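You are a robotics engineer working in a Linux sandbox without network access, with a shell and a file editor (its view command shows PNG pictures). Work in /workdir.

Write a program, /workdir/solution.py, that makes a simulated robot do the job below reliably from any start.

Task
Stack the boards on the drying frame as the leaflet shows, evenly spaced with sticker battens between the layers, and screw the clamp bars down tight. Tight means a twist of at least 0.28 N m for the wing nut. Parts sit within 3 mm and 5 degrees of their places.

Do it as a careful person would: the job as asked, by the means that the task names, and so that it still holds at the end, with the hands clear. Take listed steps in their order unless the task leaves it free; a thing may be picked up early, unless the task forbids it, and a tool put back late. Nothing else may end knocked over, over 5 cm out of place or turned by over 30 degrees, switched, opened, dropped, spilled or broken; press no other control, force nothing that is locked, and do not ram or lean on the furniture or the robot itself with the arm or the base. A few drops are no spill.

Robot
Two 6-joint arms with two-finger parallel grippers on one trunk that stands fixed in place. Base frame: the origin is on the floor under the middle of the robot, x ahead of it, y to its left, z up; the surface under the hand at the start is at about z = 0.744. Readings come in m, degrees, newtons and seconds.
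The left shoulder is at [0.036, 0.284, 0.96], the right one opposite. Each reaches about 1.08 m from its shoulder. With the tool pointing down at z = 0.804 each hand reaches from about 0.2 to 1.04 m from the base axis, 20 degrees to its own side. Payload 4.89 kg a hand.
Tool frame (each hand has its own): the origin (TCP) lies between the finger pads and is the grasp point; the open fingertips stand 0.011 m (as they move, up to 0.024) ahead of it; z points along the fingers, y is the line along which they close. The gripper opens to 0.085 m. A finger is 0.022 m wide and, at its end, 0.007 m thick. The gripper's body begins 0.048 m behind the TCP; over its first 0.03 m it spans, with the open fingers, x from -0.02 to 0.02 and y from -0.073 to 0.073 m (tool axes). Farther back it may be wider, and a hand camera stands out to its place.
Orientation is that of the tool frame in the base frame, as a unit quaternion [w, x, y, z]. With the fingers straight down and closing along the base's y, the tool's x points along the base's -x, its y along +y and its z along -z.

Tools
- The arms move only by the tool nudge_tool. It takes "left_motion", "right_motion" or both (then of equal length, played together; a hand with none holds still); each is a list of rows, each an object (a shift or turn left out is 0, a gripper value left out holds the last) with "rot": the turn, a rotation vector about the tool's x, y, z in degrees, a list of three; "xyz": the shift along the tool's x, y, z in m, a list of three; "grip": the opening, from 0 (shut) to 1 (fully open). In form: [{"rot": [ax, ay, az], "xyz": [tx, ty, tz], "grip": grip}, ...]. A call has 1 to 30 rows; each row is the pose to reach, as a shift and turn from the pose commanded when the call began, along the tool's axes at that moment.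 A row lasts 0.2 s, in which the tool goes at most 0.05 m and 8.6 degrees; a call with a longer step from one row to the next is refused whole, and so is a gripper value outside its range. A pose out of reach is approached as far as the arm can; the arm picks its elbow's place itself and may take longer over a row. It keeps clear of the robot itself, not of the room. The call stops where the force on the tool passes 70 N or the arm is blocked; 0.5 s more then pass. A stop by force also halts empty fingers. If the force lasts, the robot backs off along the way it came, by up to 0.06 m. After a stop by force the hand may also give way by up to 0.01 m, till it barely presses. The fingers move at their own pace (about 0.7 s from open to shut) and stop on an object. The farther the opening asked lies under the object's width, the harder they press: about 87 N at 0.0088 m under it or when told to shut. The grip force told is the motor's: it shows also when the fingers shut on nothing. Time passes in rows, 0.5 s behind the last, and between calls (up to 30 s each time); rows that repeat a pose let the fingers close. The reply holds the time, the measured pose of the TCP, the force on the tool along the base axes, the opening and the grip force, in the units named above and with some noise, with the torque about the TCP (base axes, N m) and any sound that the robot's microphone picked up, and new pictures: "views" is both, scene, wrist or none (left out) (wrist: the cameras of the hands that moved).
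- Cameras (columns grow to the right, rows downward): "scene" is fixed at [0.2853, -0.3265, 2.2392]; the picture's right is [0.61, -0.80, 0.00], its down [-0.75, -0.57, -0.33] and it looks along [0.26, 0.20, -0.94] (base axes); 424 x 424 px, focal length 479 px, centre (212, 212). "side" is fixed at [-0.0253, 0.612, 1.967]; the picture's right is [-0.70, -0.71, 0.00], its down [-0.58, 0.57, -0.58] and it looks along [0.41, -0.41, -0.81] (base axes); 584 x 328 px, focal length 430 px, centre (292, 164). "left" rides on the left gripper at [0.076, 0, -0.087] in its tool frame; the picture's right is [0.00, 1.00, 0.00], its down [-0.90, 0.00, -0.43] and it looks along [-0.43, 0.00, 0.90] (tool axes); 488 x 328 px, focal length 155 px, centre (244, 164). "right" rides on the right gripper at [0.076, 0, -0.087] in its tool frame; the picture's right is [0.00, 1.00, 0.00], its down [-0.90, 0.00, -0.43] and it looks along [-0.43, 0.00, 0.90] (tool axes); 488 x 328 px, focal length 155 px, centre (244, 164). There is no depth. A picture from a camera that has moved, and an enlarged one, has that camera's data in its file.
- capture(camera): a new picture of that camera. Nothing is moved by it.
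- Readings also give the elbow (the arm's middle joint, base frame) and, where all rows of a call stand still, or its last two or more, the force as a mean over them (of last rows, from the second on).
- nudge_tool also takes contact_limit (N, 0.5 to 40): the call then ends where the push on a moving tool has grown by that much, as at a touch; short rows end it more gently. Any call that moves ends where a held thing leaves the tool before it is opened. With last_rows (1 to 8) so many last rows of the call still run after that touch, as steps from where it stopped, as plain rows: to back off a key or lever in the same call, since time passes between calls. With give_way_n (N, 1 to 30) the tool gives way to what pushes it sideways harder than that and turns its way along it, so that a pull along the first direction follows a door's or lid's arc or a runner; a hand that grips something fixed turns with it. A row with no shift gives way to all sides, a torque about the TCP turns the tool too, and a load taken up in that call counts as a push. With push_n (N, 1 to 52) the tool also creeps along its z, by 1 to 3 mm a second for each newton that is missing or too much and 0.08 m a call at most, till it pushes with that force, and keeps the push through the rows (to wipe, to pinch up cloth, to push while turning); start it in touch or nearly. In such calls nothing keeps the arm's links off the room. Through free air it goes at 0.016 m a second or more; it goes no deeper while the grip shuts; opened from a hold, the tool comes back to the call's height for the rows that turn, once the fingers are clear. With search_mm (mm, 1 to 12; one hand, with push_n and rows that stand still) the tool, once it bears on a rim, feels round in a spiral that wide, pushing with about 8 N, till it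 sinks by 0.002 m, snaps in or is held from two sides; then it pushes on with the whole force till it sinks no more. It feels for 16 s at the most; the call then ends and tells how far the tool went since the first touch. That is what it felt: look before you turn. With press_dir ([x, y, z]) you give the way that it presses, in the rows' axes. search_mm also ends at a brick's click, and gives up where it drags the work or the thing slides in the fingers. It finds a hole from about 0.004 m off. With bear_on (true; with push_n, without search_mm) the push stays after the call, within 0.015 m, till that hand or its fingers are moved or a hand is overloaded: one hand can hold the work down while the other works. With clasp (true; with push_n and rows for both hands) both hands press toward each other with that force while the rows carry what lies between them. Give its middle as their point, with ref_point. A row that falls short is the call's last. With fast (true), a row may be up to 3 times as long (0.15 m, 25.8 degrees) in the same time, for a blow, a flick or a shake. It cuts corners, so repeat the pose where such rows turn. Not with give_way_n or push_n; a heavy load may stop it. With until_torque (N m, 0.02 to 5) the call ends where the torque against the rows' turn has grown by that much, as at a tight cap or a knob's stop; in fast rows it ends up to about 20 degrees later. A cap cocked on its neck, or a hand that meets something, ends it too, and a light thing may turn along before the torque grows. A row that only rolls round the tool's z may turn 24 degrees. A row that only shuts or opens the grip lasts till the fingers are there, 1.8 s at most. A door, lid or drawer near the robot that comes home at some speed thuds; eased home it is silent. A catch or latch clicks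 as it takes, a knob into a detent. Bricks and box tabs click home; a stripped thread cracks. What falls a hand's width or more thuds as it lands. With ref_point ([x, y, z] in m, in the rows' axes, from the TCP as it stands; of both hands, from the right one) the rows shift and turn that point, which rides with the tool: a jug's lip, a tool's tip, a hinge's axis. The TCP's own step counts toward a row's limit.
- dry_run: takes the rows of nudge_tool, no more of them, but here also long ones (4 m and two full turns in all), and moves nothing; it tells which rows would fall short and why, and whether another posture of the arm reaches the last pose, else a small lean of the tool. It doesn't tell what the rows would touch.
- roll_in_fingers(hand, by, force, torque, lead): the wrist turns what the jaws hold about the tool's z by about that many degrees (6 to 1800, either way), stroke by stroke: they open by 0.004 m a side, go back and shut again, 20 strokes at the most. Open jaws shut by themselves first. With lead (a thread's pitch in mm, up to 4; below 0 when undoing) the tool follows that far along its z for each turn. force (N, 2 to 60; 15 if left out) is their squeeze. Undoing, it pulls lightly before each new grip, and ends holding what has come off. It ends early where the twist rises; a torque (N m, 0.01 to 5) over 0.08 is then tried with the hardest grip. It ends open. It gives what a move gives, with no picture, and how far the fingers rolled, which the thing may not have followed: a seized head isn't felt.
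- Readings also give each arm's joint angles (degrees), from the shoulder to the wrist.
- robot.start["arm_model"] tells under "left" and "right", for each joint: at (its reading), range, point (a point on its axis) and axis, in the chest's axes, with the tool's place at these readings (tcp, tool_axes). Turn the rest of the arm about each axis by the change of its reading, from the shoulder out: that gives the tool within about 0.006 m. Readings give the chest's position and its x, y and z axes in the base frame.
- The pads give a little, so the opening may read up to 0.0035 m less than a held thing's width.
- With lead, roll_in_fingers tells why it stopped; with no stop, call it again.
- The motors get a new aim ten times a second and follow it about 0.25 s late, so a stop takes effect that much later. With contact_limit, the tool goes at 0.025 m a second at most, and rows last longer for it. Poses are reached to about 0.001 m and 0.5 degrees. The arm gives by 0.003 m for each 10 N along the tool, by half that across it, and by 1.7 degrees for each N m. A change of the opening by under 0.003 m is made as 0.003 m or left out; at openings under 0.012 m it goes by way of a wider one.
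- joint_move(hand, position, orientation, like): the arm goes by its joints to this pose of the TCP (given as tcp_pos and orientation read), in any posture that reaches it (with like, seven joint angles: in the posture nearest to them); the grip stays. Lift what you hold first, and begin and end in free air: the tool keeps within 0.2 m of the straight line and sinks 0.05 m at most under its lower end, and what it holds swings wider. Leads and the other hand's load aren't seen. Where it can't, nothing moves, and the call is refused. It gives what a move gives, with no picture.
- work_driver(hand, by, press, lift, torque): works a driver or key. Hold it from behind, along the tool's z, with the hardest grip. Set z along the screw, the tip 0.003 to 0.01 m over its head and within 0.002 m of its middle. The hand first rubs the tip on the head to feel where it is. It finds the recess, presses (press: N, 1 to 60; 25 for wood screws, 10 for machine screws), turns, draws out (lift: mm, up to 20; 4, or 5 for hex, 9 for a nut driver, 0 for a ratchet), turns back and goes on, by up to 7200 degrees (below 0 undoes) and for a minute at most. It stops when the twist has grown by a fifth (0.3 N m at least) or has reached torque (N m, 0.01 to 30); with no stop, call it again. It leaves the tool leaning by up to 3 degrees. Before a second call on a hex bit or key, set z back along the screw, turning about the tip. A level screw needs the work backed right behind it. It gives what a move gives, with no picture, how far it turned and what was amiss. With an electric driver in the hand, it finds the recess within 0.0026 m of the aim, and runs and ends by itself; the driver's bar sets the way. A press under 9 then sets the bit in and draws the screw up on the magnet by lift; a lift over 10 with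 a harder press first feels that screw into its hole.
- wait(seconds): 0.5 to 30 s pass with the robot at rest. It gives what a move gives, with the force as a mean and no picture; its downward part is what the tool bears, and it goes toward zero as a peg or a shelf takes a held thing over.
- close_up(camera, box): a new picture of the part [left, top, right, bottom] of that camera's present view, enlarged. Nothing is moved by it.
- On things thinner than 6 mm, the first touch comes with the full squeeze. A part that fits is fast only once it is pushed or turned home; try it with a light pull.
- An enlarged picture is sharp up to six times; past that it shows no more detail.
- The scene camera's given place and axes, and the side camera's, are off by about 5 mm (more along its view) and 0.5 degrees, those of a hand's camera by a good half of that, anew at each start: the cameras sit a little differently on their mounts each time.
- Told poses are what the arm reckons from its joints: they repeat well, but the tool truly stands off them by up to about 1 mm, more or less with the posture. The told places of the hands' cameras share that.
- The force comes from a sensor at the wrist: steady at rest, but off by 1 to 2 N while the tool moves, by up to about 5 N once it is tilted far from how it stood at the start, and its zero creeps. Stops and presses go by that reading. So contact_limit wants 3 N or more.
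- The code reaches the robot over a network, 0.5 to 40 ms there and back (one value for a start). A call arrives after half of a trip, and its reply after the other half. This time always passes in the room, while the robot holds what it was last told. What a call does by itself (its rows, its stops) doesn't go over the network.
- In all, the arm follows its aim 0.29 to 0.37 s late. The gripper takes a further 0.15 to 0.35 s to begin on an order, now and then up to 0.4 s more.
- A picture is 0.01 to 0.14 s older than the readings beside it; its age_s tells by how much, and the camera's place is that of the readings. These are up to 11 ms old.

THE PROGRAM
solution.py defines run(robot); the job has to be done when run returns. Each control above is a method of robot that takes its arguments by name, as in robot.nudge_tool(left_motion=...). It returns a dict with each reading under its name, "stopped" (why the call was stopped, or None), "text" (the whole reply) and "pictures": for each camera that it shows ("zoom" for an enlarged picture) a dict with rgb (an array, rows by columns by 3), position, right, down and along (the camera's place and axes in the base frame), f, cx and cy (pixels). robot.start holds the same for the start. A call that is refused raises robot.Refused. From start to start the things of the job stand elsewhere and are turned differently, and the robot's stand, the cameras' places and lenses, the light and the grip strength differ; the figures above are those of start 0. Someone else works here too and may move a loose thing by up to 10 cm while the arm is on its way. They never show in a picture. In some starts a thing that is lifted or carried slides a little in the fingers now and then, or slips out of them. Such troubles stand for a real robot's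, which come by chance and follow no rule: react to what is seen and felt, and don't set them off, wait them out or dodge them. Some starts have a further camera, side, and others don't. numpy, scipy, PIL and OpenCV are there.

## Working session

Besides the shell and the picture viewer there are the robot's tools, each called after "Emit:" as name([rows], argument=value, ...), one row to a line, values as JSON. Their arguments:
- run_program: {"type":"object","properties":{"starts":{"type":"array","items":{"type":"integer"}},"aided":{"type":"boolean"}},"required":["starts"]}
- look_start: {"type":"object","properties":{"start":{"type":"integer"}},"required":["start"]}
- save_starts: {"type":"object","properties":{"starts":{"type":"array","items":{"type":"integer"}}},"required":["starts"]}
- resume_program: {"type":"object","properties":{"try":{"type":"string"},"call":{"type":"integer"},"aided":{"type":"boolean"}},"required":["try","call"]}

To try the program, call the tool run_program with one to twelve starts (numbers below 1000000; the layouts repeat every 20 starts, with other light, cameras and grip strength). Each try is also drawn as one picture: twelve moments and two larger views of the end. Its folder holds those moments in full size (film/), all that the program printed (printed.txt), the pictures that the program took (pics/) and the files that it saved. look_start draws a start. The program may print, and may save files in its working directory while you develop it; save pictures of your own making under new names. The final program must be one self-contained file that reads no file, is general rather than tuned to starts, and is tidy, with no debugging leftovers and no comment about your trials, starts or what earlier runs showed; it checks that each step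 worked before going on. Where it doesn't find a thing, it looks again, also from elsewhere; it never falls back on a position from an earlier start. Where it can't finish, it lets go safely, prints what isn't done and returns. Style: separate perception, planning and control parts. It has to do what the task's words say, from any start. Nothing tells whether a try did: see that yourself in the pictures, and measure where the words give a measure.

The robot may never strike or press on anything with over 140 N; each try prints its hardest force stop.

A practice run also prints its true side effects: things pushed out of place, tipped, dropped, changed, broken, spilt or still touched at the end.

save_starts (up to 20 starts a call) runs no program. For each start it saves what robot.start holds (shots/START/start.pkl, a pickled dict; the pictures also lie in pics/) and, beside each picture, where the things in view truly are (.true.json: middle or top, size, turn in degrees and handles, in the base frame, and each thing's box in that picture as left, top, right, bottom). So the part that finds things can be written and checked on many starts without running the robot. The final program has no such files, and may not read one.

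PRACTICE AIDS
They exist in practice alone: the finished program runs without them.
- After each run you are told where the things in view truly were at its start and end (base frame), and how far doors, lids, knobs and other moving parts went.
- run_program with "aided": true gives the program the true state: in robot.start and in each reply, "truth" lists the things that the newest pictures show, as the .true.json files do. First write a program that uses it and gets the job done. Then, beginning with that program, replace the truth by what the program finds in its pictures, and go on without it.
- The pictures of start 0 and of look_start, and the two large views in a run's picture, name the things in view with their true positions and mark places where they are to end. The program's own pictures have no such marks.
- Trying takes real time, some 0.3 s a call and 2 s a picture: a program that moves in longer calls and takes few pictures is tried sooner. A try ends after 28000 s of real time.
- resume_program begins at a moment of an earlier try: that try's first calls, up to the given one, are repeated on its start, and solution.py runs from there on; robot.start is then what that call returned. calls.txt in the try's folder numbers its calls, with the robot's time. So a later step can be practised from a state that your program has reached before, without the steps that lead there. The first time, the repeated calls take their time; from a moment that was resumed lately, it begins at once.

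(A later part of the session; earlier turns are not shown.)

```bash
cd /workdir && cat src/h_scout.py
```

```text
# ======================================================================================
# Perception on the move: bringing the cameras to where they are needed
# ======================================================================================

PLACE_TOLERANCE, TURN_TOLERANCE = 0.0016, 1.5


class Scout:
    """Keeps the bench's picture of the work up to date."""

    def __init__(self, robot, bench, rig):
        self.bench, self.rig = bench, rig
        self.scene = Camera(robot, "scene")
        self.palette = Palette()

    def lookouts(self):
        """Views with the area that they cover: first the scene camera's, then those of a sweep with each hand."""
        self.rig.park(*self.rig.arms)
        yield self.scene.tiles(), WORK_AREA
        for arm in self.rig.arms:
            for x, y in ((0.35, 0.45), (0.75, 0.45), (0.75, 0.12), (0.38, 0.12)):
                spot = np.array([x, y * np.sign(arm.reach.base[1]), self.bench.table])
                self.rig.hover(arm, spot, 0.36, 180)
                yield [arm.camera.view_of(spot[None], 0.35)], area_round(spot, 0.4)

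    def survey(self):
        bench = self.bench
        for count, (views, area) in enumerate(self.lookouts()):
            fit = find_frame(views, area, bench.table)
            if fit and fit.support > 0.5:
                break
        else:
            raise Setback("the drying frame was not found")
        bench.frame = fit.body
        for arm in self.rig.arms:
            self.calibrate(arm)
        if count == 0:
            self.scene.correction = shift(*(bench.frame.position - fit.body.position) @ views[0].pose[:3, :3])
        views, area = next(self.lookouts())
        self.palette.learn([find for find in self.scan(views, area, BATTEN) if find.merit > 0.17])
        bodies = bench.loose + [bench.frame]
        bench.outline = cv2.convexHull(np.float32(np.vstack([body.corners[:, :2] for body in bodies])))
        self.scan(views, area, NUT)
        log("loose", [(b.kind.name[:3], b.position[:2].round(2).tolist()) for b in bench.loose])

    def calibrate(self, arm):
        """Finds how a hand's camera sits on its mount, and with that the frame's place and the table's height."""
        bench, side, views = self.bench, np.sign(arm.reach.base[1]), []
        for yaw, pitch, distance, aside in ((-80, 0, 0.24, 0), (0, 0, 0.27, 0.12), (0, -22, 0.22, 0),
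                                            (0, 0, 0.19, -0.08), (80, 20, 0.21, 0), (80, -18, 0.24, 0)):
            pose = tool_down(bench.frame.position + 0.06 * UP, 180 + side * yaw) @ turn(y=pitch)
            self.rig.travel(arm, arm.reach.within(pose @ shift(-0.02, side * aside, -distance)))
            views.append(arm.camera.view_of(bench.frame.corners, 0.02))
        fit = find_frame(views[1:2], area_round(bench.frame.position, 0.3), bench.table)
        fit = fit and calibrate_camera(views, fit.body)
        if not fit or fit.support < 0.7:
            raise Setback(f"the {arm.name} hand's views of the frame disagree")
        log("calibrated", arm.name, fit.support, fit.body.position, heading(fit.body.pose[:, 0]), fit.correction[:3, 3], rotation_vector(fit.correction))
        arm.camera.correction = arm.camera.correction @ fit.correction
        bench.frame, bench.table = fit.body, fit.body.position[2]

    def locate_frame(self, arm):
        """Measures the frame's place anew from where the hand is; returns the view."""
        bench = self.bench
        view = arm.camera.view_of(bench.frame.corners, 0.02)
        view.screens += [arm.held] if arm.load else []
        for guess in self.frame_guesses(view):
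            whole = refit(view, Body(stack_shape(tuple(bench.filled)), guess), freedom_of(0.003, 0, 1))
            parts = [body.carried_by(whole.body.pose) for body in bench.filled.values()]
            fit = fit_edges([view], Body(FRAME, whole.body.pose), freedom_of(0.0007, 0, 0.2), parts, search=False)
            log("  frame", round(whole.support, 2), round(fit.support, 2), delta(bench.frame.pose, fit.body.pose))
            if whole.support + fit.support > 1.2:
                bench.frame = fit.body
                return view
        raise Setback("the frame is not where it was")

    def frame_guesses(self, view):
        last = self.bench.frame
        yield last.pose
        fit = find_frame([view], area_round(last.position, 0.35), self.bench.table)
        if fit:
            yield fit.body.pose @ turn(z=180 * (fit.body.pose[:3, 0] @ last.pose[:3, 0] < 0))

    def sight_rod(self, arm, slot):
        """Corrects the frame's place by the tip of the rod under the hand; tells whether the tip was seen."""
        bench = self.bench
        tip = Body(ROD_TIP, bench.frame.pose @ shift(*slot.position[:2], ROD_TOP))
        fit = fit_edges([arm.camera.view_of(tip.corners, 0.02)], tip, freedom_of(0.0012))
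        log("  rod", round(fit.support, 2), delta(tip.pose, fit.body.pose))
        if fit.support > 0.78:
            bench.frame = bench.frame.carried_by(shift(*fit.body.position - tip.position))
        return fit.support > 0.78

    def scan(self, views, area, kind):
        """Finds the nuts, or else all timber, on an area of the table, and notes what has come or gone."""
        bench = self.bench
        if kind is NUT:
            finds = find_nuts(views, area, bench.table, bench.stack)
            finds = [find for find in finds if bench.margin_of([find.body.position]) > -0.16]
        else:
            finds = find_planks(views, area, bench.table, self.palette, bench.stack)
        sure = [find.body for find in finds if find.whole and find.merit > 0.15]

        def stays(body):
            if (body.kind is NUT) != (kind is NUT):
                return True
            inside = ((body.corners[:, :2] > area[0] + 0.02) & (body.corners[:, :2] < area[1] - 0.02)).all()
            gone = (inside and share_shown(views, body, bench.stack) > 0.95
                    and not any(overlap(body, find.body) for find in finds))
            return not gone and not any(overlap(body, other) for other in sure)

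        bench.loose = sure + [body for body in bench.loose if stays(body)]
        return finds

    def candidates(self, slot):
        """The loose parts for a slot, each freshly measured from close by."""
        for stray in list(self.bench.strays):
            if offset_from(self.bench.target(slot), stray)[0] < 0.02 and slot.kind is not NUT and not self.bench.misses_on(stray):
                yield stray
            else:
                self.bench.forget(stray)
                self.bench.loose.append(part(stray.kind, shift(*stray.position[:2], self.bench.table) @ turn(z=heading(stray.pose[:, 0]))))
        for hint in self.hints(slot):
            if self.bench.misses_on(hint) < 3:
                arm = self.rig.arms_by_distance(hint.position, self.bench.target(slot).position)[0]
                body = self.inspect_nut(arm, hint) if hint.kind is NUT else self.inspect_timber(arm, hint)
                if body and self.bench.misses_on(body) < 3:
                    yield body

    def hints(self, slot):
        """Where parts for a slot were last seen, and then where a new search shows some."""
        def remoteness(body):
            return flat_distance(body.pose, self.rig.working.pose) + (self.bench.misses_on(body) > 1)

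        yield from sorted((body for body in self.bench.loose if body.kind is slot.kind), key=remoteness)
        for views, area in self.lookouts():
            yield from (find.body for find in self.scan(views, area, slot.kind) if find.body.kind is slot.kind)

    def inspect_timber(self, arm, hint):
        for margin in (0.04, 0.13, 0.04, 0.08):
            self.rig.hover(arm, hint.position, 0.26, heading(hint.pose[:, 0]))
            view = arm.camera.view_of(hint.corners, margin)
            finds = self.scan([view], area_round(hint.position, 0.24 + margin), hint.kind)
            finds = [find for find in finds if find.body.kind is hint.kind]
            if finds:
                find = min(finds, key=lambda find: flat_distance(find.body.pose, hint.pose))
                log("  inspect", hint.kind.name, hint.position, "->", find.body.position, round(heading(find.body.pose[:, 0]), 1), round(find.merit, 2), find.whole)
                if find.whole and flat_distance(find.body.pose, hint.pose) < 0.03:
                    return find.body
                hint = find.body
            elif margin > 0.1:
                break
        return None

    def inspect_nut(self, arm, hint):
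        bench = self.bench
        away = unit((hint.position - bench.frame.position) * (1, 1, 0))
        self.rig.hover(arm, hint.position + 0.04 * away, 0.22, heading(away) + 90, back=0.06)
        finds = self.scan([arm.camera.view_of(hint.corners, 0.12)], area_round(hint.position, 0.16), NUT)
        for nut in sorted((find.body for find in finds), key=lambda nut: flat_distance(nut.pose, hint.pose)):
            bench.forget(nut)
            view = arm.camera.view_of(nut.corners, 0.02)
            fit = fit_resting_nut([view], nut, bench.table, bench.stack)
            if fit.support > 0.6 and not stands_upright(nut):
                self.rig.hover(arm, nut.position + 0.16 * away, 0.18, heading(away) + 90, back=0.04)
                fit = fit_rolled_nut(view, arm.camera.view_of(nut.corners, 0.02), fit.body, bench.table, bench.stack)
            log("  nut", [round(f.merit, 2) for f in finds], stands_upright(nut), nut.position, round(fit.support, 2), delta(nut.pose, fit.body.pose))
            if fit.support > 0.7:
                bench.loose.append(fit.body)
                return fit.body
        return None

    def confirm(self, arm, body):
        """Makes sure, from just over a part, that it still lies where it was measured."""
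        view = arm.camera.view_of(body.corners, 0.02)
        freedom = freedom_of(0.001, 0.001) if body.kind is NUT else (0.001, 0.002, 0, 0, 0, 0.5)
        fit = fit_edges([view], body, freedom, self.bench.neighbours(body))
        log("  still there", round(fit.support, 2), round(fit.end_support, 2), delta(body.pose, fit.body.pose))
        if fit.support < 0.45 or fit.end_support < 0.25 or flat_distance(fit.body.pose, body.pose) > 0.003:
            raise Setback(f"the {body.kind.name} is no longer where it was")

    def check_load(self, arm):
        """Measures how the load sits in the fingers; returns how far any corner of it has slid."""
        held = arm.held
        view = arm.camera.view_of(held.points, 0.015)
        freedom = (0.002, 0.0003, 0.002, 1, 6, 3) if held.kind is NUT else (0.003, 0.0005, 0.002, 0.3, 2, 0.3)
        fit = refit(view, held, freedom)
        log("  load", round(fit.support, 2), round(fit.end_support, 2), delta(held.pose, fit.body.pose), "gap", arm.gap)
        if fit.support > 0.55:
            arm.load = fit.body.carried_by(inverse(arm.pose))
        return np.linalg.norm(arm.held.corners - held.corners, axis=1).max()

    def audit(self, arm):
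        """Checks the uppermost boards and what lies on them; parts out of place count as loose again."""
        bench = self.bench
        level = max((slot.position[2] for slot in bench.filled if slot.kind in BOARDS), default=0)
        self.rig.hover(arm, bench.frame.position, level + 0.25)
        view = self.locate_frame(arm)
        for slot in [slot for slot in bench.filled if slot.position[2] >= level and slot.kind is not NUT]:
            target = bench.target(slot)
            others = [bench.frame] + [bench.target(other) for other in bench.filled if other is not slot]
            fit = refit(view, target, (0.003, 0.002, 0, 0, 0, 1), others)
            distance, angle = offset_from(target, fit.body)
            log("  RESULT", slot.kind.name, round(fit.support, 2), round(fit.end_support, 2), delta(target.pose, fit.body.pose))
            leeway = 1 if slot.kind in BOARDS else 1.6  # the rods hold a drilled piece
            if fit.support < 0.6 or distance > leeway * PLACE_TOLERANCE or angle > TURN_TOLERANCE:
                del bench.filled[slot]
                bench.strays.append(fit.body)

    def nut_on_rod(self, arm, slot):
        """The nut on a rod as it stands now."""
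        bench = self.bench
        expected = bench.filled[slot].carried_by(bench.frame.pose)
        others = [bench.target(other) for other in bench.filled if other is not slot]
        fit = refit(arm.camera.view_of(expected.corners, 0.02), expected, freedom_of(0.001, 0.0005, 15), others)
        log("  nut on rod", round(fit.support, 2), delta(expected.pose, fit.body.pose))
        if fit.support < 0.65:
            raise Setback("a wing nut is not on its rod as it was left")
        return fit.body
```

```bash
cd /workdir && cat src/i_job.py; cat dev/debug.py dev/build.sh dev/L
```

```text
# ======================================================================================
# The job
# ======================================================================================

TRIES = 8


class GiveUp(Exception):
    """A step failed again and again."""


class Job:
    def __init__(self, robot):
        self.robot = robot
        self.bench = Bench()
        self.rig = Rig(robot, self.bench)
        self.scout = Scout(robot, self.bench, self.rig)
        self.planner = Planner(self.bench, self.rig)
        self.tight = set()

    def work(self):
        self.persist(self.scout.survey)
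        for _ in range(3 * len(SLOTS)):
            if not self.bench.open_slots:
                break
            self.persist(self.fill_next_slot)
        else:
            raise GiveUp("parts do not stay in their places")
        for slot in 2 * SLOTS[-len(RODS):]:
            self.persist(self.tighten, slot)
        self.persist(self.scout.audit, self.rig.working)

    def persist(self, step, *arguments):
        for _ in range(TRIES):
            try:
                if self.rig.working.load:
                    self.put_down(self.rig.working)
                return step(*arguments)
            except (Setback, self.robot.Refused) as setback:
                reason = str(setback)
                print("Setback:", reason)
                log("SETBACK", reason, self.rig.working.pose[:3, 3])
                if isinstance(setback, Dropped):
                    self.bench.strays.append(setback.body)
                    log("DROPPED", setback.body.position, snapshots(self, setback.body))
        raise GiveUp(reason)

    def fill_next_slot(self):
        slot = self.bench.open_slots[0]
        log("SLOT", SLOTS.index(slot), slot.kind.name)
        arm = self.fetch(slot)
        if slot.kind is NUT:
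            self.screw_on(arm, slot)
        else:
            self.place(arm, slot)
            self.scout.audit(arm)

    def fetch(self, slot):
        """Picks up a part for the slot. One that lies awkwardly is first put down afresh. Returns the arm."""
        for _ in range(5):
            for body in self.scout.candidates(slot):
                arm, grasp = self.planner.grasp(body, slot)
                if grasp:
                    break
            else:
                raise GiveUp(f"no {slot.kind.name} was found that the fingers can get at")
            self.pick(arm, body, grasp)
            if self.planner.release(arm, arm.load, slot, arm.aim) is not None:
                return arm
            self.put_down(arm)
        raise Setback(f"the {slot.kind.name} could not be turned right side up")

    def pick(self, arm, body, grasp):
        self.rig.travel(arm, shift(*0.04 * grasp.way_out) @ grasp.pose, grasp.opening)
        self.bench.misses.append(grasp.pose)
        self.scout.confirm(arm, body)
        if arm.lower_to(grasp.pose, 0.0035, up=grasp.way_out) > 0.003:
            raise Setback(f"the fingers met something beside the {body.kind.name}")
        arm.take(body, grasp.width)
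        self.bench.misses.pop()
        self.bench.forget(body)
        arm.move(raised(arm.aim, 0.004), pace=0.002)
        self.scout.check_load(arm)

    def put_down(self, arm):
        self.lift(arm)
        rest, pose = self.planner.resting_place(arm)
        log("  put down", rest.position, pose[:3, 2], round(arm.reach.roll(pose)))
        self.rig.travel(arm, raised(pose, 0.025))
        self.scout.check_load(arm)
        pose = settling_release(arm.load, rest)
        arm.move(raised(pose, 0.012), pace=0.007)
        short = arm.lower_to(pose, 0.002)
        log("  down", round(short, 4), arm.force)
        arm.let_go(0.008 if rest.kind is NUT else 0.004)
        self.bench.loose.append(rest)
        arm.withdraw()

    def lift(self, arm):
        """Lifts a load gently out from among its neighbours, or off the rods; further if it sags."""
        for _ in range(3):
            near_stack = min(room_between(arm.held, body) for body in self.bench.stack) < 0.025
            height = self.bench.table + (ROD_TOP + 0.005 if near_stack else 0.04) - arm.held.corners[:, 2].min()
            if height < 0.004:
                break
            arm.move(raised(arm.aim, height), pace=0.006 if near_stack else 0.012)
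            self.scout.check_load(arm)

    def release_pose(self, arm, slot):
        pose = self.planner.release(arm, arm.load, slot, arm.aim)
        if pose is None:
            raise Setback(f"the {slot.kind.name} has turned in the fingers")
        return pose

    def line_up(self, arm, slot, height):
        """Holds the load at a height over its slot, going by how it sits in the fingers there."""
        for _ in range(3):
            arm.move(raised(self.release_pose(arm, slot), height), pace=0.005, contact_limit=12)
            if self.scout.check_load(arm) < 0.003:
                break
        arm.move(raised(self.release_pose(arm, slot), height - 0.003))

    def bring_over(self, arm, slot):
        """Carries a piece of timber to just over its slot, or over the tips of its rods."""
        goal, rods = self.release_pose(arm, slot), ROD_TOP - slot.position[2]
        inward = shift(*(self.bench.frame.position - goal[:3, 3]) * (0.6, 0.6, 0))
        self.lift(arm)
        self.rig.travel(arm, arm.reach.within(inward @ raised(goal, rods + 0.06)))
        self.scout.check_load(arm)
        self.scout.locate_frame(arm)
        arm.move(raised(self.release_pose(arm, slot), rods + 0.03))
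        self.line_up(arm, slot, 0.025 if slot.kind in BOARDS else rods + 0.01)

    def lower_into(self, arm, slot):
        """Lowers a piece of timber till it bears; tells whether that is in its slot."""
        goal = self.release_pose(arm, slot)
        on_rods = raised(goal, ROD_TOP - slot.position[2] - 0.01)
        if slot.kind not in BOARDS and arm.pose[2, 3] > on_rods[2, 3] and arm.lower_to(on_rods, 0.0015) > 0.003:
            log("  no entry", arm.force, arm.torque, delta(on_rods, arm.pose))
            return False
        arm.lower_to(raised(goal, 0.003), 0.005, limit=8)
        short = arm.lower_to(goal, 0.001)
        log("  seat", round(short, 4), arm.force, arm.torque, delta(goal, arm.pose))
        if short > 0.002:
            self.scout.check_load(arm)
        return offset_from(self.bench.target(slot), arm.held)[0] < 0.005

    def place(self, arm, slot):
        distance, angle = offset_from(self.bench.target(slot), arm.held)
        nearly_there = distance < 0.02 and angle < 5
        for _ in range(3):
            if nearly_there:
                self.line_up(arm, slot, 0.007)
            else:
                self.bring_over(arm, slot)
            if self.lower_into(arm, slot):
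                arm.let_go(0.0025)
                self.bench.filled[slot] = slot
                return arm.withdraw()
        raise Setback(f"the {slot.kind.name} does not go down into its place")

    def screw_on(self, arm, slot):
        """Starts the held nut on its rod and runs it down to just over the clamp bar."""
        bench = self.bench
        if not any(self.set_on_rod(arm, slot) and self.start_thread(arm) for _ in range(6)):
            raise Setback("the wing nut does not take to its thread")
        reach, travel = arm.load.position[2], arm.held.position[2] - bench.target(slot).position[2] - 0.0005
        axis = arm.reach.rolled(arm.held.position + reach * UP, arm.reach.roll(arm.pose))
        arm.let_go(0.0055)
        try:
            arm.move(axis)
            arm.wind(360 * travel / THREAD_PITCH, swing=22.5)
        finally:
            self.leave_nut(arm, slot, reach)

    def leave_nut(self, arm, slot, reach):
        """Notes how the nut stands, its underside that far ahead of the TCP, and takes the fingers off it."""
        nut = inverse(self.bench.frame.pose) @ arm.pose @ shift(z=reach)
        self.bench.filled[slot] = part(NUT, shift(*slot.position[:2], nut[2, 3]) @ turn(z=heading(nut[:, 0])))
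        arm.set_gap(NUT.width + 0.012)
        arm.withdraw()

    def set_on_rod(self, arm, slot):
        """Lowers the held nut onto the tip of its rod; tells whether it sits square there."""
        self.lift(arm)
        self.rig.travel(arm, raised(self.release_pose(arm, slot), 0.03))
        self.scout.check_load(arm)
        if not self.scout.sight_rod(arm, slot):
            self.rig.hover(arm, self.bench.target(slot).position, 0.2)
            self.scout.locate_frame(arm)
            return False
        goal = self.release_pose(arm, slot)
        arm.move(raised(goal, 0.012))
        for _ in range(3):
            arm.move(raised(goal, 0.003), pace=0.004)
            short = arm.lower_to(raised(goal, -0.006), 0.001, limit=4)
            log("  on rod", arm.force, delta(goal, arm.pose))
            self.scout.check_load(arm)
            log("  tilt", np.degrees(arm.held.pose[:3, 2] @ goal[:3, :2]))
            if angle_between(arm.held.pose[:3, 2], UP) < 2:
                return 0.001 < short < 0.006
            goal = shift(*-WING_TIP_HEIGHT * arm.held.pose[:2, 2]) @ goal  # its underside has swung toward the rod
        return False

    def start_thread(self, arm):
        """Turns the held nut onto its rod; tells whether it then withstands a light pull."""
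        axis = (arm.load.position * (1, 1, 0)).tolist()
        crossed = arm.roll(LAST_ROLL - FIRST_ROLL, 8.4, push_n=max(arm.force[2], -2) + 4, until_torque=SEATED_TWIST, ref_point=axis)
        log("  started", arm.force, arm.torque, arm.pose[:3, 3])
        if crossed:
            arm.roll(FIRST_ROLL - 5 - arm.reach.roll(arm.pose), 8.55, ref_point=axis)
        started = arm.aim = raised(arm.aim, arm.pose[2, 3] - arm.aim[2, 3])
        arm.follow(straight_path(started, raised(started, 0.0045), 0.001))
        log("  pulled", arm.force, arm.torque, arm.pose[:3, 3])
        if arm.pose[2, 3] - started[2, 3] > 0.0017:
            return False
        arm.move(raised(started, 0.0013), pace=0.0015)
        return True

    def tighten(self, slot):
        bench = self.bench
        arm = self.rig.arms_by_distance(bench.target(slot).position)[0]
        log("TIGHTEN", SLOTS.index(slot), arm.name)
        self.rig.hover(arm, (bench.target(slot).position + bench.frame.position) / 2, 0.27)
        self.scout.locate_frame(arm)
        nut = self.scout.nut_on_rod(arm, slot)
        roll = wrap(arm.reach.roll(nut.pose @ turn(x=180)) + 30, 180) - 30
        reach = NUT.height - WING_GRIP_DEPTH + fingertip(NUT.width)
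        pose = arm.reach.rolled(nut.position + reach * UP, roll)
        self.rig.travel(arm, raised(pose, 0.025), NUT.width + 0.012)
        if arm.lower_to(pose, 0.004) > 0.003:
            raise Setback("the fingers met something beside the wing nut")
        try:
            for _ in range(6):
                arm.wind(360, swing=2.1)
                if arm.twist_tight():
                    return self.tight.add(slot)
            raise Setback("the wing nut does not get tight")
        finally:
            self.leave_nut(arm, slot, reach)

    def leave(self):
        """Puts down what is still held and takes the hands away."""
        try:
            self.persist(self.rig.park, *self.rig.arms)
        except GiveUp as reason:
            print("The hands could not be cleared:", reason)

    def report(self):
        missing = [slot.kind.name for slot in self.bench.open_slots]
        if missing or len(self.tight) < len(RODS):
            print(f"Not done. Not in place: {', '.join(missing) or 'nothing'}. Tight wing nuts: {len(self.tight)}.")
        else:
            print("The stack is built and all wing nuts are tight.")


def run(robot):
    job = Job(robot)
    try:
        job.work()
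    except GiveUp as reason:
        print("Giving up:", reason)
        log("GIVEUP", reason)
    job.leave()
    job.report()


# ---- development wrapper ----
import pickle as _pickle, time as _time, traceback as _tb
np.set_printoptions(precision=4, suppress=True, linewidth=220, legacy='1.25')
_OUT=None; _REC=[]; _CLOCK=[0]
def log(*a): print(f'[{len(_REC)} {_CLOCK[0]:.0f}s]',*a,file=_OUT,flush=True)
def delta(a,b):
    d=inverse(a)@b; return f'{np.round(d[:3,3]*1000,1)}mm {np.round(rotation_vector(d),2)}deg'
class _Rec:
    def __init__(s,robot): s._r=robot; s.start=robot.start; s.Refused=robot.Refused
    def __getattr__(s,n):
        def f(**k):
            try: r=getattr(s._r,n)(**k)
            except s.Refused as e:
                _REC.append((n,k,str(e))); log('REFUSED',n,e); raise
            q=dict(r); q['pictures']={c:{a:b for a,b in p.items() if a!='rgb'} for c,p in r.get('pictures',{}).items()}
            _REC.append((n,k,q)); _CLOCK[0]=r.get('clock',_CLOCK[0])
            x=[l for l in r['text'].split('\n') if not l.startswith(('left_','right_','chest','clock')) and 'joints allow' not in l and 'mean' not in l and 'stops so far' not in l]
            if n!='close_up' and x and 'every row' not in r['text']: log('    ~',' | '.join(x).replace("the force on the tool changed by as much as was asked; the commanded pose now lies on the row's line, as far along as the tool got","touch")[:260])
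            return r
        return f
_run=run
def run(robot):
    global _OUT
    if not getattr(robot,'replaying',0) is True: _OUT=open('out.txt','w')
    t=_time.time()
    try: _run(_Rec(robot))
    except Exception:
        log(_tb.format_exc()); raise
    finally:
        log('END real',round(_time.time()-t),'cpu',round(_time.process_time()))
        if _OUT: _pickle.dump((robot.start,_REC),open('rec.pkl','wb'))
def snapshots(job,body):
    arm=job.rig.working; p=np.array([*body.position[:2],job.bench.table]); yaw=heading(arm.aim[:,0]); n=len(_REC)
    for a,b in ((0,0.13),(0,-0.13),(0.1,0)):
        try:
            job.rig.hover(arm,apply(shift(*p)@turn(z=yaw),(a,b,0)),0.36,yaw); arm.camera.view_of(p[None]+0.04*UP,0.27)
        except Setback as e: log('snap',e)
    return n,len(_REC)
#!/bin/bash
cd /workdir; cat src/*.py dev/debug.py $1 > solution.py; python3 -c "import solution"
#!/bin/bash
# L run from to
awk -v a=$2 -v b=$3 '{n=substr($1,2)+0} n>=a&&n<=b' /workdir/runs/$1/out.txt | sed 's/np.float64//g; s/  */ /g' | cut -c1-${4:-170}
```

```bash
cd /workdir && dev/L 025_start9 215 380 200
```

```text
[218 214s] load 0.84 1.0 [ 1.6 6.6 16.8]mm [-0.46 -7.1 2.77]deg gap 0.0436
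[220 216s] load 0.83 1.0 [ 0. 0.2 -0.4]mm [-0.03 0.37 -0.07]deg gap 0.0436
[221 216s] put down [ 0.2633 -0.3485 0.7465] [-0.0259 -0.361 -0.9322] 117
[222 223s] ~ the right upper arm leant on something, up to 10 N
[224 224s] load 0.71 0.56 [-3.9 -0.9 -1.5]mm [ 0.09 -1.92 0.12]deg gap 0.042
[226 227s] ~ stopped in row 5 (right hand): touch
[227 229s] ~ stopped in row 4 (right hand): touch
[227 229s] down 0.0083 [-0.2 1.1 0.9]
[232 236s] inspect dark board [ 0.2633 -0.3485 0.7465] -> [ 0.2571 -0.349 0.7465] 84.9 0.5 True
[234 236s] grasp 4.55 right [ 0.05 -0.0035 0.0285] [-0.1558 0.0138 -0.9877] 0.056 room 0.019 roll 91
[236 240s] still there 0.98 1.0 [-0. -0. 0.]mm [0. 0. 0.01]deg
[240 246s] load 0.91 0.62 [ 0.8 0.3 -1.3]mm [-0.04 0.19 -0.03]deg gap 0.0432
[242 248s] load 0.9 0.75 [-0.5 -0.2 -0.1]mm [-0.02 -0.21 -0.06]deg gap 0.0432
[244 252s] load 0.89 0.75 [-0.2 0.1 0. ]mm [-0.05 -0.31 0.13]deg gap 0.0432
[245 252s] frame 0.82 0.82 [ 0.8 -0.5 0. ]mm [ 0. 0. -0.09]deg
[248 260s] load 0.94 0.75 [0.2 0. 0.7]mm [-0.04 0.29 -0.11]deg gap 0.0432
[251 265s] ~ stopped in row 5 (right hand): touch
[252 266s] ~ stopped in row 3 (right hand): touch
[252 266s] seat 0.0019 [0.8 0.4 0.7] [ 0.11 0.1 -0.01] [ 0.2 -0.7 -1.9]mm [0.02 0.18 0.23]deg
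[257 273s] frame 0.88 0.82 [-0.2 0.2 0. ]mm [0. 0. 0.04]deg
[257 273s] RESULT dark board 1.0 1.0 [0.2 0.4 0. ]mm [ 0. 0. -0.05]deg
[257 273s] RESULT dark board 0.85 0.99 [0. 0.2 0. ]mm [ 0. 0. -0.02]deg
[257 273s] RESULT dark board 0.95 1.0 [0.2 0.4 0. ]mm [ 0. 0. -0.01]deg
[257 273s] SLOT 3 sticker batten
[259 276s] inspect sticker batten [ 0.4862 -0.2973 0.7465] -> [ 0.4869 -0.2969 0.7465] 86.6 0.4 True
[261 276s] grasp 5.35 right [0.025 0.0038 0.0289] [ 0.1562 -0.0092 -0.9877] 0.038 room 0.0012 roll 96
[263 282s] still there 0.94 0.85 [-0. -0. 0.]mm [0. 0. 0.11]deg
[267 288s] load 0.93 1.0 [-0.4 -0.7 0.4]mm [0.07 0.56 0.11]deg gap 0.0252
[269 295s] load 0.96 0.9 [ 0.4 0.1 -0.9]mm [ 0.01 -0.74 0.01]deg gap 0.0252
[271 299s] load 0.91 1.0 [ 0.2 0. -0.7]mm [0.02 0.09 0.02]deg gap 0.0248
[272 299s] frame 0.91 0.86 [-0.1 -0.1 0. ]mm [ 0. 0. -0.08]deg
[275 302s] load 0.99 1.0 [-0.1 -0.1 0.3]mm [ 0.03 0.15 -0.07]deg gap 0.0248
[279 312s] seat 0.0005 [0.3 4.7 1.7] [-0.06 -0.16 0.04] [ 0.4 0.7 -0.5]mm [-0.32 -0.22 -0.06]deg
[284 319s] frame 0.91 0.84 [-0. -0.2 0. ]mm [0. 0. 0.08]deg
[284 319s] RESULT dark board 0.98 1.0 [0.4 0.3 0. ]mm [ 0. 0. -0.02]deg
[284 319s] RESULT dark board 0.99 1.0 [0.4 0.5 0. ]mm [ 0. 0. -0.05]deg
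[284 319s] RESULT dark board 0.97 0.96 [0.3 0.5 0. ]mm [0. 0. 0.]deg
[284 319s] RESULT sticker batten 0.98 1.0 [0.6 0.3 0. ]mm [0. 0. 0.01]deg
[284 319s] SLOT 4 sticker batten
[286 323s] inspect sticker batten [ 0.524 -0.3375 0.7465] -> [ 0.5253 -0.3368 0.7465] 86.4 0.34 True
[287 323s] grasp 0.01 right [0.025 0. 0.0271] [ 0. -0. -1.] 0.038 room 0.0031 roll 90
[289 327s] still there 0.96 0.9 [-0.2 0.1 0. ]mm [0. 0. 0.06]deg
[293 334s] load 0.83 0.9 [-0.4 0.1 2.4]mm [-0.09 1.01 -0.28]deg gap 0.024
[295 335s] load 1.0 1.0 [ 0.4 -0.2 -0.4]mm [ 0.02 -0.03 0.03]deg gap 0.024
[297 340s] load 0.98 1.0 [-0.5 0.3 0. ]mm [-0.03 0.21 0.15]deg gap 0.024
[298 340s] frame 0.94 0.87 [0. 0. 0.]mm [ 0. 0. -0.05]deg
[301 343s] load 1.0 0.99 [ 0.1 -0.2 -0.1]mm [ 0. -0.06 -0.12]deg gap 0.024
[305 354s] ~ stopped in row 5 (right hand): touch
[306 355s] seat 0.0018 [0.8 0.5 2.4] [-0.12 -0.27 0. ] [-0.6 -0. -1.8]mm [ 0.03 -1.12 -0.09]deg
[311 362s] frame 0.93 0.86 [-0.1 0.1 0. ]mm [0. 0. 0.05]deg
[311 362s] RESULT dark board 0.97 1.0 [0.3 0.3 0. ]mm [ 0. 0. -0.01]deg
[311 362s] RESULT dark board 0.99 1.0 [0.2 0.3 0. ]mm [ 0. 0. -0.07]deg
[311 362s] RESULT dark board 0.95 0.93 [0.2 0.3 0. ]mm [0. 0. 0.05]deg
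[311 362s] RESULT sticker batten 1.0 1.0 [0.4 0.4 0. ]mm [0. 0. 0.06]deg
[311 362s] RESULT sticker batten 1.0 1.0 [-0.8 0. 0. ]mm [0. 0. 0.13]deg
[311 362s] SLOT 5 orange board
[315 376s] inspect orange board [0.7402 0.2527 0.7465] -> [0.7406 0.2532 0.7465] 86.5 0.72 True
[319 376s] grasp 4.51 left [ 0.05 -0.0035 0.0285] [-0.1561 0.0095 -0.9877] 0.056 room 0.0021 roll 95
[321 381s] still there 0.79 1.0 [-0.1 0.2 0. ]mm [0. 0. 0.]deg
[325 388s] load 0.95 0.81 [-0.4 0.5 1.1]mm [-0.08 0.02 0.17]deg gap 0.0432
[327 389s] load 0.92 0.75 [ 0.5 -0.2 -2.3]mm [-0.02 0.12 0.01]deg gap 0.0432
[329 393s] load 0.95 0.88 [-0.3 -0.1 1.2]mm [-0.03 -0.01 0.02]deg gap 0.0432
[330 393s] frame 0.86 0.86 [-0.5 0.2 0. ]mm [ 0. 0. -0.02]deg
[333 399s] load 0.92 0.69 [-0.1 0. 1.7]mm [-0.04 0.46 -0.01]deg gap 0.0432
[336 404s] ~ stopped in row 5 (left hand): touch
[337 405s] ~ stopped in row 5 (left hand): touch
[337 405s] seat 0.0043 [-0.4 -0.2 1.3] [ 0.02 -0.01 0.05] [-0.3 -0.2 -4.3]mm [ 0.4 -0.57 -0.09]deg
[338 405s] load 0.93 0.75 [-0.2 0.3 1. ]mm [-0.06 0.67 0.08]deg gap 0.0432
[340 409s] load 0.92 0.69 [ 0.6 -0. -1.5]mm [-0.03 -0.66 -0.06]deg gap 0.0432
[342 411s] load 0.93 0.75 [-0.1 -0.1 -0.3]mm [-0.02 -0.16 0.02]deg gap 0.0432
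[343 411s] frame 0.9 0.85 [0.1 0.2 0. ]mm [0. 0. 0.04]deg
[346 417s] load 0.95 0.81 [-0.2 0.2 1. ]mm [-0.06 0.35 -0.09]deg gap 0.0432
[349 421s] ~ stopped in row 4 (left hand): touch
[350 422s] ~ stopped in row 5 (left hand): touch
[350 422s] seat 0.0043 [-0.2 -0.5 1.2] [-0.08 0.01 0.02] [-0.5 -0.5 -4.3]mm [ 0.56 -0.77 -0.17]deg
[351 422s] load 0.95 0.81 [-0.3 0. 1.1]mm [-0.04 0.65 -0.02]deg gap 0.0432
[353 426s] load 0.97 0.88 [ 0.3 -0.2 -1.9]mm [-0.02 -0.58 0. ]deg gap 0.0432
[355 428s] load 0.93 0.75 [-0. 0.1 -0.1]mm [-0.04 -0.27 0.12]deg gap 0.0432
[356 428s] frame 0.88 0.88 [-0.2 -0.1 0. ]mm [ 0. 0. -0.03]deg
[359 434s] load 0.97 0.88 [ 0.2 -0.2 1.8]mm [-0.02 0.4 -0.07]deg gap 0.0432
[362 438s] ~ stopped in row 5 (left hand): touch
[363 440s] ~ stopped in row 5 (left hand): touch
[363 440s] seat 0.0051 [ 0. -0.5 1. ] [ 0.01 0.01 -0.01] [-0.3 0.1 -5.1]mm [ 0.26 -0.97 0. ]deg
[364 440s] load 0.95 0.81 [-0.3 0. 0.7]mm [-0.04 0.57 0.02]deg gap 0.0432
[364 440s] SETBACK the orange board does not go down into its place [0.5394 0.0481 0.8566]
[366 444s] load 0.98 0.94 [ 0.5 -0.1 -2.1]mm [-0.04 -0.45 -0.01]deg gap 0.0432
[367 444s] put down [ 0.5071 -0.3003 0.7465] [-0.0087 0.0176 -0.9998] 46
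[369 448s] load 0.97 0.88 [-0.1 0. -0.5]mm [-0.04 -0.74 -0.09]deg gap 0.0432
[371 452s] ~ stopped in row 8 (left hand): touch
[372 453s] ~ stopped in row 3 (left hand): touch
[372 453s] down 0.0036 [-0.9 -0.3 0.3]
[374 456s] SLOT 5 orange board
[378 471s] inspect orange board [ 0.5071 -0.3003 0.7465] -> [ 0.5052 -0.3 0.7465] 87.7 0.79 False
[380 474s] inspect orange board [ 0.5052 -0.3 0.7465] -> [ 0.5054 -0.3 0.7465] 87.7 0.8 False
```

```bash
cd /workdir && cat dev/pic.py dev/calls.py dev/rv.py dev/off.py dev/resume.py dev/r4.py dev/ed.py; ls runs/025_start9 runs/025_start9/film
```

```text
#!/usr/bin/env python3
# pic.py run cols width index...   (index = call count as in out.txt; the close_up at or before it)
import sys,pickle,glob,cv2,numpy as np
run=glob.glob(f'/workdir/runs/{sys.argv[1]}')[0]; cols,w=int(sys.argv[2]),int(sys.argv[3])
_,R=pickle.load(open(run+'/rec.pkl','rb')); F=sorted(glob.glob(run+'/pics/*_zoom.png'),key=lambda f:int(f.split('/')[-1].split('_')[0]))
idx=[i+1 for i,r in enumerate(R) if r[0]=='close_up' and not isinstance(r[2],str)]
F=F[-len(idx):]; ims=[]
for a in sys.argv[4:]:
    ks=[k for k,i in enumerate(idx) if int(a.split('-')[0])<=i<=int(a.split('-')[1])] if '-' in a else [max(k for k,i in enumerate(idx) if i<=int(a))]
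    for k in ks:
        im=cv2.imread(F[k]); im=cv2.resize(im,None,fx=w/im.shape[1],fy=w/im.shape[1],interpolation=cv2.INTER_CUBIC); cv2.putText(im,str(idx[k]),(2,14),0,0.5,(0,255,255)); ims.append(im)
h=max(i.shape[0] for i in ims); out=np.zeros((h*-(-len(ims)//cols),w*cols,3),np.uint8)
for n,i in enumerate(ims): out[n//cols*h:n//cols*h+i.shape[0],n%cols*w:n%cols*w+i.shape[1]]=i
cv2.imwrite('/workdir/tmp/a.png',out)
#!/usr/bin/env python3
import sys,pickle,glob,numpy as np
np.set_printoptions(precision=4,suppress=True,linewidth=220)
run=glob.glob(f'/workdir/runs/{sys.argv[1]}')[0]; _,R=pickle.load(open(run+'/rec.pkl','rb'))
for i in range(int(sys.argv[2]),int(sys.argv[3])+1):
    n,k,r=R[i-1]
    if n!='nudge_tool' or isinstance(r,str): print(i,n,r if isinstance(r,str) else ''); continue
    h='left' if 'left_motion' in k else 'right'; rows=k[h+'_motion']
    print(i,h,len(rows),{a:np.round(b,4).tolist() for a,b in {**rows[0],**rows[-1]}.items()},{a:b for a,b in k.items() if 'motion' not in a and a!='ref_point'},'p',np.array(r[h+'_tcp_pos']),'F',r[h+'_contact_force'],'T',r[h+'_wrist_torque'],'gap',r[h+'_finger_gap'],r[h+'_gripper_force'],(r['stopped'] or '')[:30])
exec(open('/workdir/dev/off.py').read())
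import re
def log(*a): print(*a)
def delta(a,b):
    d=inverse(a)@b; return f'{np.round(d[:3,3]*1000,1)}mm {np.round(rotation_vector(d),2)}deg'
class Run:
    def __init__(s,name):
        s.dir=f'/workdir/runs/{name}'; s.S,s.R=pickle.load(open(s.dir+'/rec.pkl','rb')); s.out=open(s.dir+'/out.txt').read().split('\n')
        F=sorted(glob.glob(s.dir+'/pics/*_zoom.png'),key=lambda f:int(f.split('/')[-1].split('_')[0]))
        idx=[i+1 for i,r in enumerate(s.R) if r[0]=='close_up' and not isinstance(r[2],str)]
        s.F=dict(zip(idx,F[-len(idx):])); s.corr={'scene':np.eye(4)}
        for l in s.out:
            if 'calibrated' in l:
                a=[np.array(x.split(),float) for x in re.findall(r'\[([-\d\. e]+)\]',l)]
                s.corr[l.split()[3]]=shift(*a[1])@turn(*a[2]); s.table=a[0][2]
                s.frame=Body(FRAME,shift(*a[0])@turn(z=float(re.findall(r'\] (-?[\d\.]+) \[',l)[0])))
    def tool(s,call,h=None):
        n,k,r=s.R[call-1]; h=h or k['camera']
        while f'{h}_tcp_pos' not in r: call-=1; r=s.R[call-1][2]
        w,x,y,z=r[f'{h}_orientation']; return make_pose(r[f'{h}_tcp_pos'],Rotation.from_quat([x,y,z,w]).as_matrix()),r[f'{h}_finger_gap']
    def view(s,call):
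        n,k,r=s.R[call-1]; p=dict(r['pictures']['zoom']); p['rgb']=cv2.imread(s.F[call])[:,:,::-1]; h=k['camera']; sc=[]
        if h!='scene': t,g=s.tool(call); sc=[Body(jaws_shape(round(g,3)),t)]
        return View(p,s.corr[h],sc)
    def lines(s,pat): return [(int(l[1:].split()[0]),l) for l in s.out if re.search(pat,l)]
import glob,pickle,time,sys
_src=''.join(open(f).read() for f in sorted(glob.glob('/workdir/src/*.py')))
open('/workdir/tmp/all_src.py','w').write(_src)
exec(compile(_src,'/workdir/tmp/all_src.py','exec'))
np.set_printoptions(precision=3, suppress=True, linewidth=200)
RUNS=[f'010_start{s}' for s in (21,24,26,27,28,30,31,33,34,35,39,53)]
def load(run):
    L=pickle.load(open(f'/workdir/runs/{run}/log.pkl','rb'))
    for p in L:
        if isinstance(p['right'],tuple):
            p['hands']={'left':p['left'],'right':p['right']}; p['right']=np.cross(p['down'],p['along'])
    try: T=pickle.load(open(f'/workdir/runs/{run}/truth.pkl','rb'))
    except Exception: T=None
    return {p['name']:p for p in L},T
def mkview(p,corr=np.eye(4)):
    sc=[]
    if p['cam'] in('left','right'):
        t,R,g=p['hands'][p['cam']]; sc=[Body(jaws_shape(round(g,3)),make_pose(t,R))]
    return View(p,corr,sc)
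def draw(v,bodies,k=2,col=(0,0,255)):
    im=cv2.resize(np.clip(v.image,0,255).astype(np.uint8),None,fx=k,fy=k,interpolation=cv2.INTER_CUBIC)[:,:,::-1].copy()
    for b in bodies:
        idx=b.shape.edges_seen_from(apply(inverse(b.pose),v.eye)); P=apply(b.pose,b.shape.points[idx]); P=P[v.shows(P,[o for o in bodies if o is not b])]
        for u in (v.project(P)+0.5)*k-0.5: cv2.circle(im,(int(u[0]*16),int(u[1]*16)),10,col,-1,cv2.LINE_AA,4)
    return im
def sheet(ims,cols,name='/workdir/tmp/a.png'):
    h=max(i.shape[0] for i in ims); w=max(i.shape[1] for i in ims)
    out=np.zeros((h*-(-len(ims)//cols),w*cols,3),np.uint8)
    for n,i in enumerate(ims): out[n//cols*h:n//cols*h+i.shape[0],n%cols*w:n%cols*w+i.shape[1]]=i
    cv2.imwrite(name,out)
try: CAL=pickle.load(open('/workdir/tmp/cal.pkl','rb'))
except Exception: pass
KINDS={k.name:k for k in (DARK,ORANGE,PALE,BATTEN,BAR)}
def truebodies(T): return [part(KINDS[t['name']],shift(*t['centre'][:2],t['foot_top_z'][0])@turn(z=t['yaw'])) for t in T if t['name'] in KINDS]
def scenecorr(L,run):
    vs=[mkview(L[f'scene{i}']) for i in range(4)]; F=Body(FRAME,CAL[run,'right'][0])
    f=find_frame(vs,area_round(F.position,0.25),F.position[2])
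    c=shift(*(vs[0].pose[:3,:3].T@(F.position-f.body.position)))
    return c@fit_edges([v.corrected(c) for v in vs],F,np.zeros(6),camera_freedom=freedom_of(0.002,0.003,0.7,0.03)).correction

def _resume_job(robot):
    S=_pickle.load(open('/workdir/tmp/state.pkl','rb')); now=robot.start; robot.start=S['start']
    job=Job(robot); b=job.bench; K={k.name:k for k in BOARDS+(BATTEN,BAR,NUT)}
    b.frame=Body(FRAME,S['frame']); b.table=S['table']; b.loose=[part(K[n],p) for n,p in S['loose']]; b.strays=[part(K[n],p) for n,p in S.get('strays',[])]
    b.filled={SLOTS[i]:SLOTS[i].at(p) for i,p in S['filled']} if 'filled' in S else {s:s for s in SLOTS[:S['stacked']]}; b.outline=S['table_top']
    for c in [job.scout.scene]+[a.camera for a in job.rig.arms]: c.correction=S['corr'][c.name]
    for a in job.rig.arms: a.read(now); a.aim=S['aims'][a.name]
    job.rig.working=max(job.rig.arms,key=lambda a:flat_distance(a.pose,a.rest_pose))
    for k in job.scout.palette.tints: job.scout.palette.tints[k]=S['tints'][k.name]
    job.scout.survey=lambda:None
    return job
def _run(robot):
    job=_resume_job(robot)
    try: job.work()
    except GiveUp as e: log('GIVEUP',e)
    _after(job); job.leave(); job.report()
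def _after(job): pass
def _st(tag,arm): log(tag, round(arm.reach.roll(arm.pose), 2), arm.force, arm.torque, arm.gap, arm.pose[:3,3])
_fill=Job.fill_next_slot
def _f(job):
    if job.bench.open_slots[0].kind is NUT:
        Job.fill_next_slot=_fill
        try: _expA(job)
        except Exception: log(_tb.format_exc())
    _fill(job)
Job.fill_next_slot=_f
def _expA(job):
    global SQUEEZE
    b=job.bench; slot=SLOTS[15]; keep=Planner.rests
    Planner.rests=lambda s,arm,spot,upright: [] if upright else keep(s,arm,spot,upright)
    V=[(0.002,0,0.014),(0.002,0.002,0.006),(0.0045,0.002,0.006),(0.0095,0.002,0.006)]*3
    try:
        lying=[n for n in b.loose if n.kind is NUT and not stands_upright(n)]
        nut=max(lying,key=lambda n:flat_distance(n.pose,b.frame.pose))
        for sq,deep,op in [(0.0095,0,0.014)]+V:
            arm=job.rig.arms_by_distance(nut.position)[0]
            nut=job.scout.inspect_nut(arm,nut); b.misses.clear()
            tipped=abs(nut.pose[2,1])>0.25
            if stands_upright(nut): break
            arm,g=job.planner.grasp(nut,SLOTS[15] if (b.target(SLOTS[15]).position[1]>b.frame.position[1])==(arm.name=='left') else SLOTS[18])
            if tipped: g.pose=raised(g.pose,-deep); g.opening=g.width+op
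            SQUEEZE=sq
            try: job.pick(arm,nut,g); ok=True
            except Setback as e: ok=False; log('fail',e)
            log('EXPA',tipped,sq,deep,op,ok,arm.gap)
            if ok:
                try: job.put_down(arm); nut=b.loose[-1]
                except Dropped as e: log('EXPA dropped'); nut=e.body.at(shift(*e.body.position[:2],b.table))
    finally: Planner.rests=keep; SQUEEZE=0.0095; b.misses.clear()
def _grab(job,slot,roll0=-30):
    bench=job.bench; arm=job.rig.arms_by_distance(bench.target(slot).position)[0]
    job.rig.hover(arm, (bench.target(slot).position + bench.frame.position) / 2, 0.27)
    job.scout.locate_frame(arm); nut = job.scout.nut_on_rod(arm, slot)
    roll = wrap(arm.reach.roll(nut.pose @ turn(x=180)) -roll0, 180) + roll0
    reach = NUT.height - WING_GRIP_DEPTH + fingertip(NUT.width)
    pose = arm.reach.rolled(nut.position + reach * UP, roll)
    job.rig.travel(arm, raised(pose, 0.025), NUT.width + 0.012); arm.lower_to(pose, 0.004)
    return arm,reach
def _rif(robot,arm,**k):
    r=robot.roll_in_fingers(hand=arm.name,**k); arm.read(r); arm.aim=arm.pose; _st(f'rif {k}',arm); log({a:b for a,b in r.items() if not a.startswith(('left','right','chest','text'))}); return r
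_tighten=Job.tighten
def _t(job,slot):
    Job.tighten=_tighten
    for i in range(4):
        try: _expB(job,i)
        except Exception: log(_tb.format_exc())
    raise GiveUp('end of experiment')
Job.tighten=_t
def _expB(job,i):
    global SQUEEZE,SEATED_TWIST
    slot=SLOTS[15+i]; arm,reach=_grab(job,slot); _st(f'EXPB {i}',arm)
    try:
        if i in (0,3):
            for _ in range(3):
                r=_rif(job.robot,arm,by=900,force=30,torque=0.4,lead=1.25)
                if r['stopped'] or r.get('fingers rolled',0)<890: break
        else:
            SQUEEZE=0.003 if i==1 else 0.005; SEATED_TWIST=0.4
            arm.wind(900,4); _st('wound',arm)
        arm.set_gap(NUT.width-0.004); _st('grip',arm)
        for k in range(8):
            arm.roll(0.5,1); _st('on',arm)
            if arm.torque[2]>0.35: break
        for k in range(8): arm.roll(-0.4,1); _st('off',arm)
        for k in range(12):
            arm.roll(0.6,1); _st('on',arm)
            if arm.torque[2]>0.6: break
    finally: job.leave_nut(arm,slot,reach)
def sub(f,a,b):
    f='/workdir/'+f; s=open(f).read(); assert s.count(a)==1,(f,a,s.count(a)); open(f,'w').write(s.replace(a,b))
def between(f,a,b,new):
    f='/workdir/'+f; s=open(f).read(); assert s.count(a)==1,(f,a,s.count(a)); i=s.index(a); j=s.index(b,i) if b else len(s); open(f,'w').write(s[:i]+new+s[j:])
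runs/025_start9:
calls.txt
film
film.png
out.txt
pics
printed.txt
rec.pkl
solution.py

runs/025_start9/film:
00_0s.png
01_30s.png
02_72s.png
03_111s.png
04_141s.png
05_176s.png
06_236s.png
07_295s.png
08_369s.png
09_463s.png
10_605s.png
11_746s.png
```

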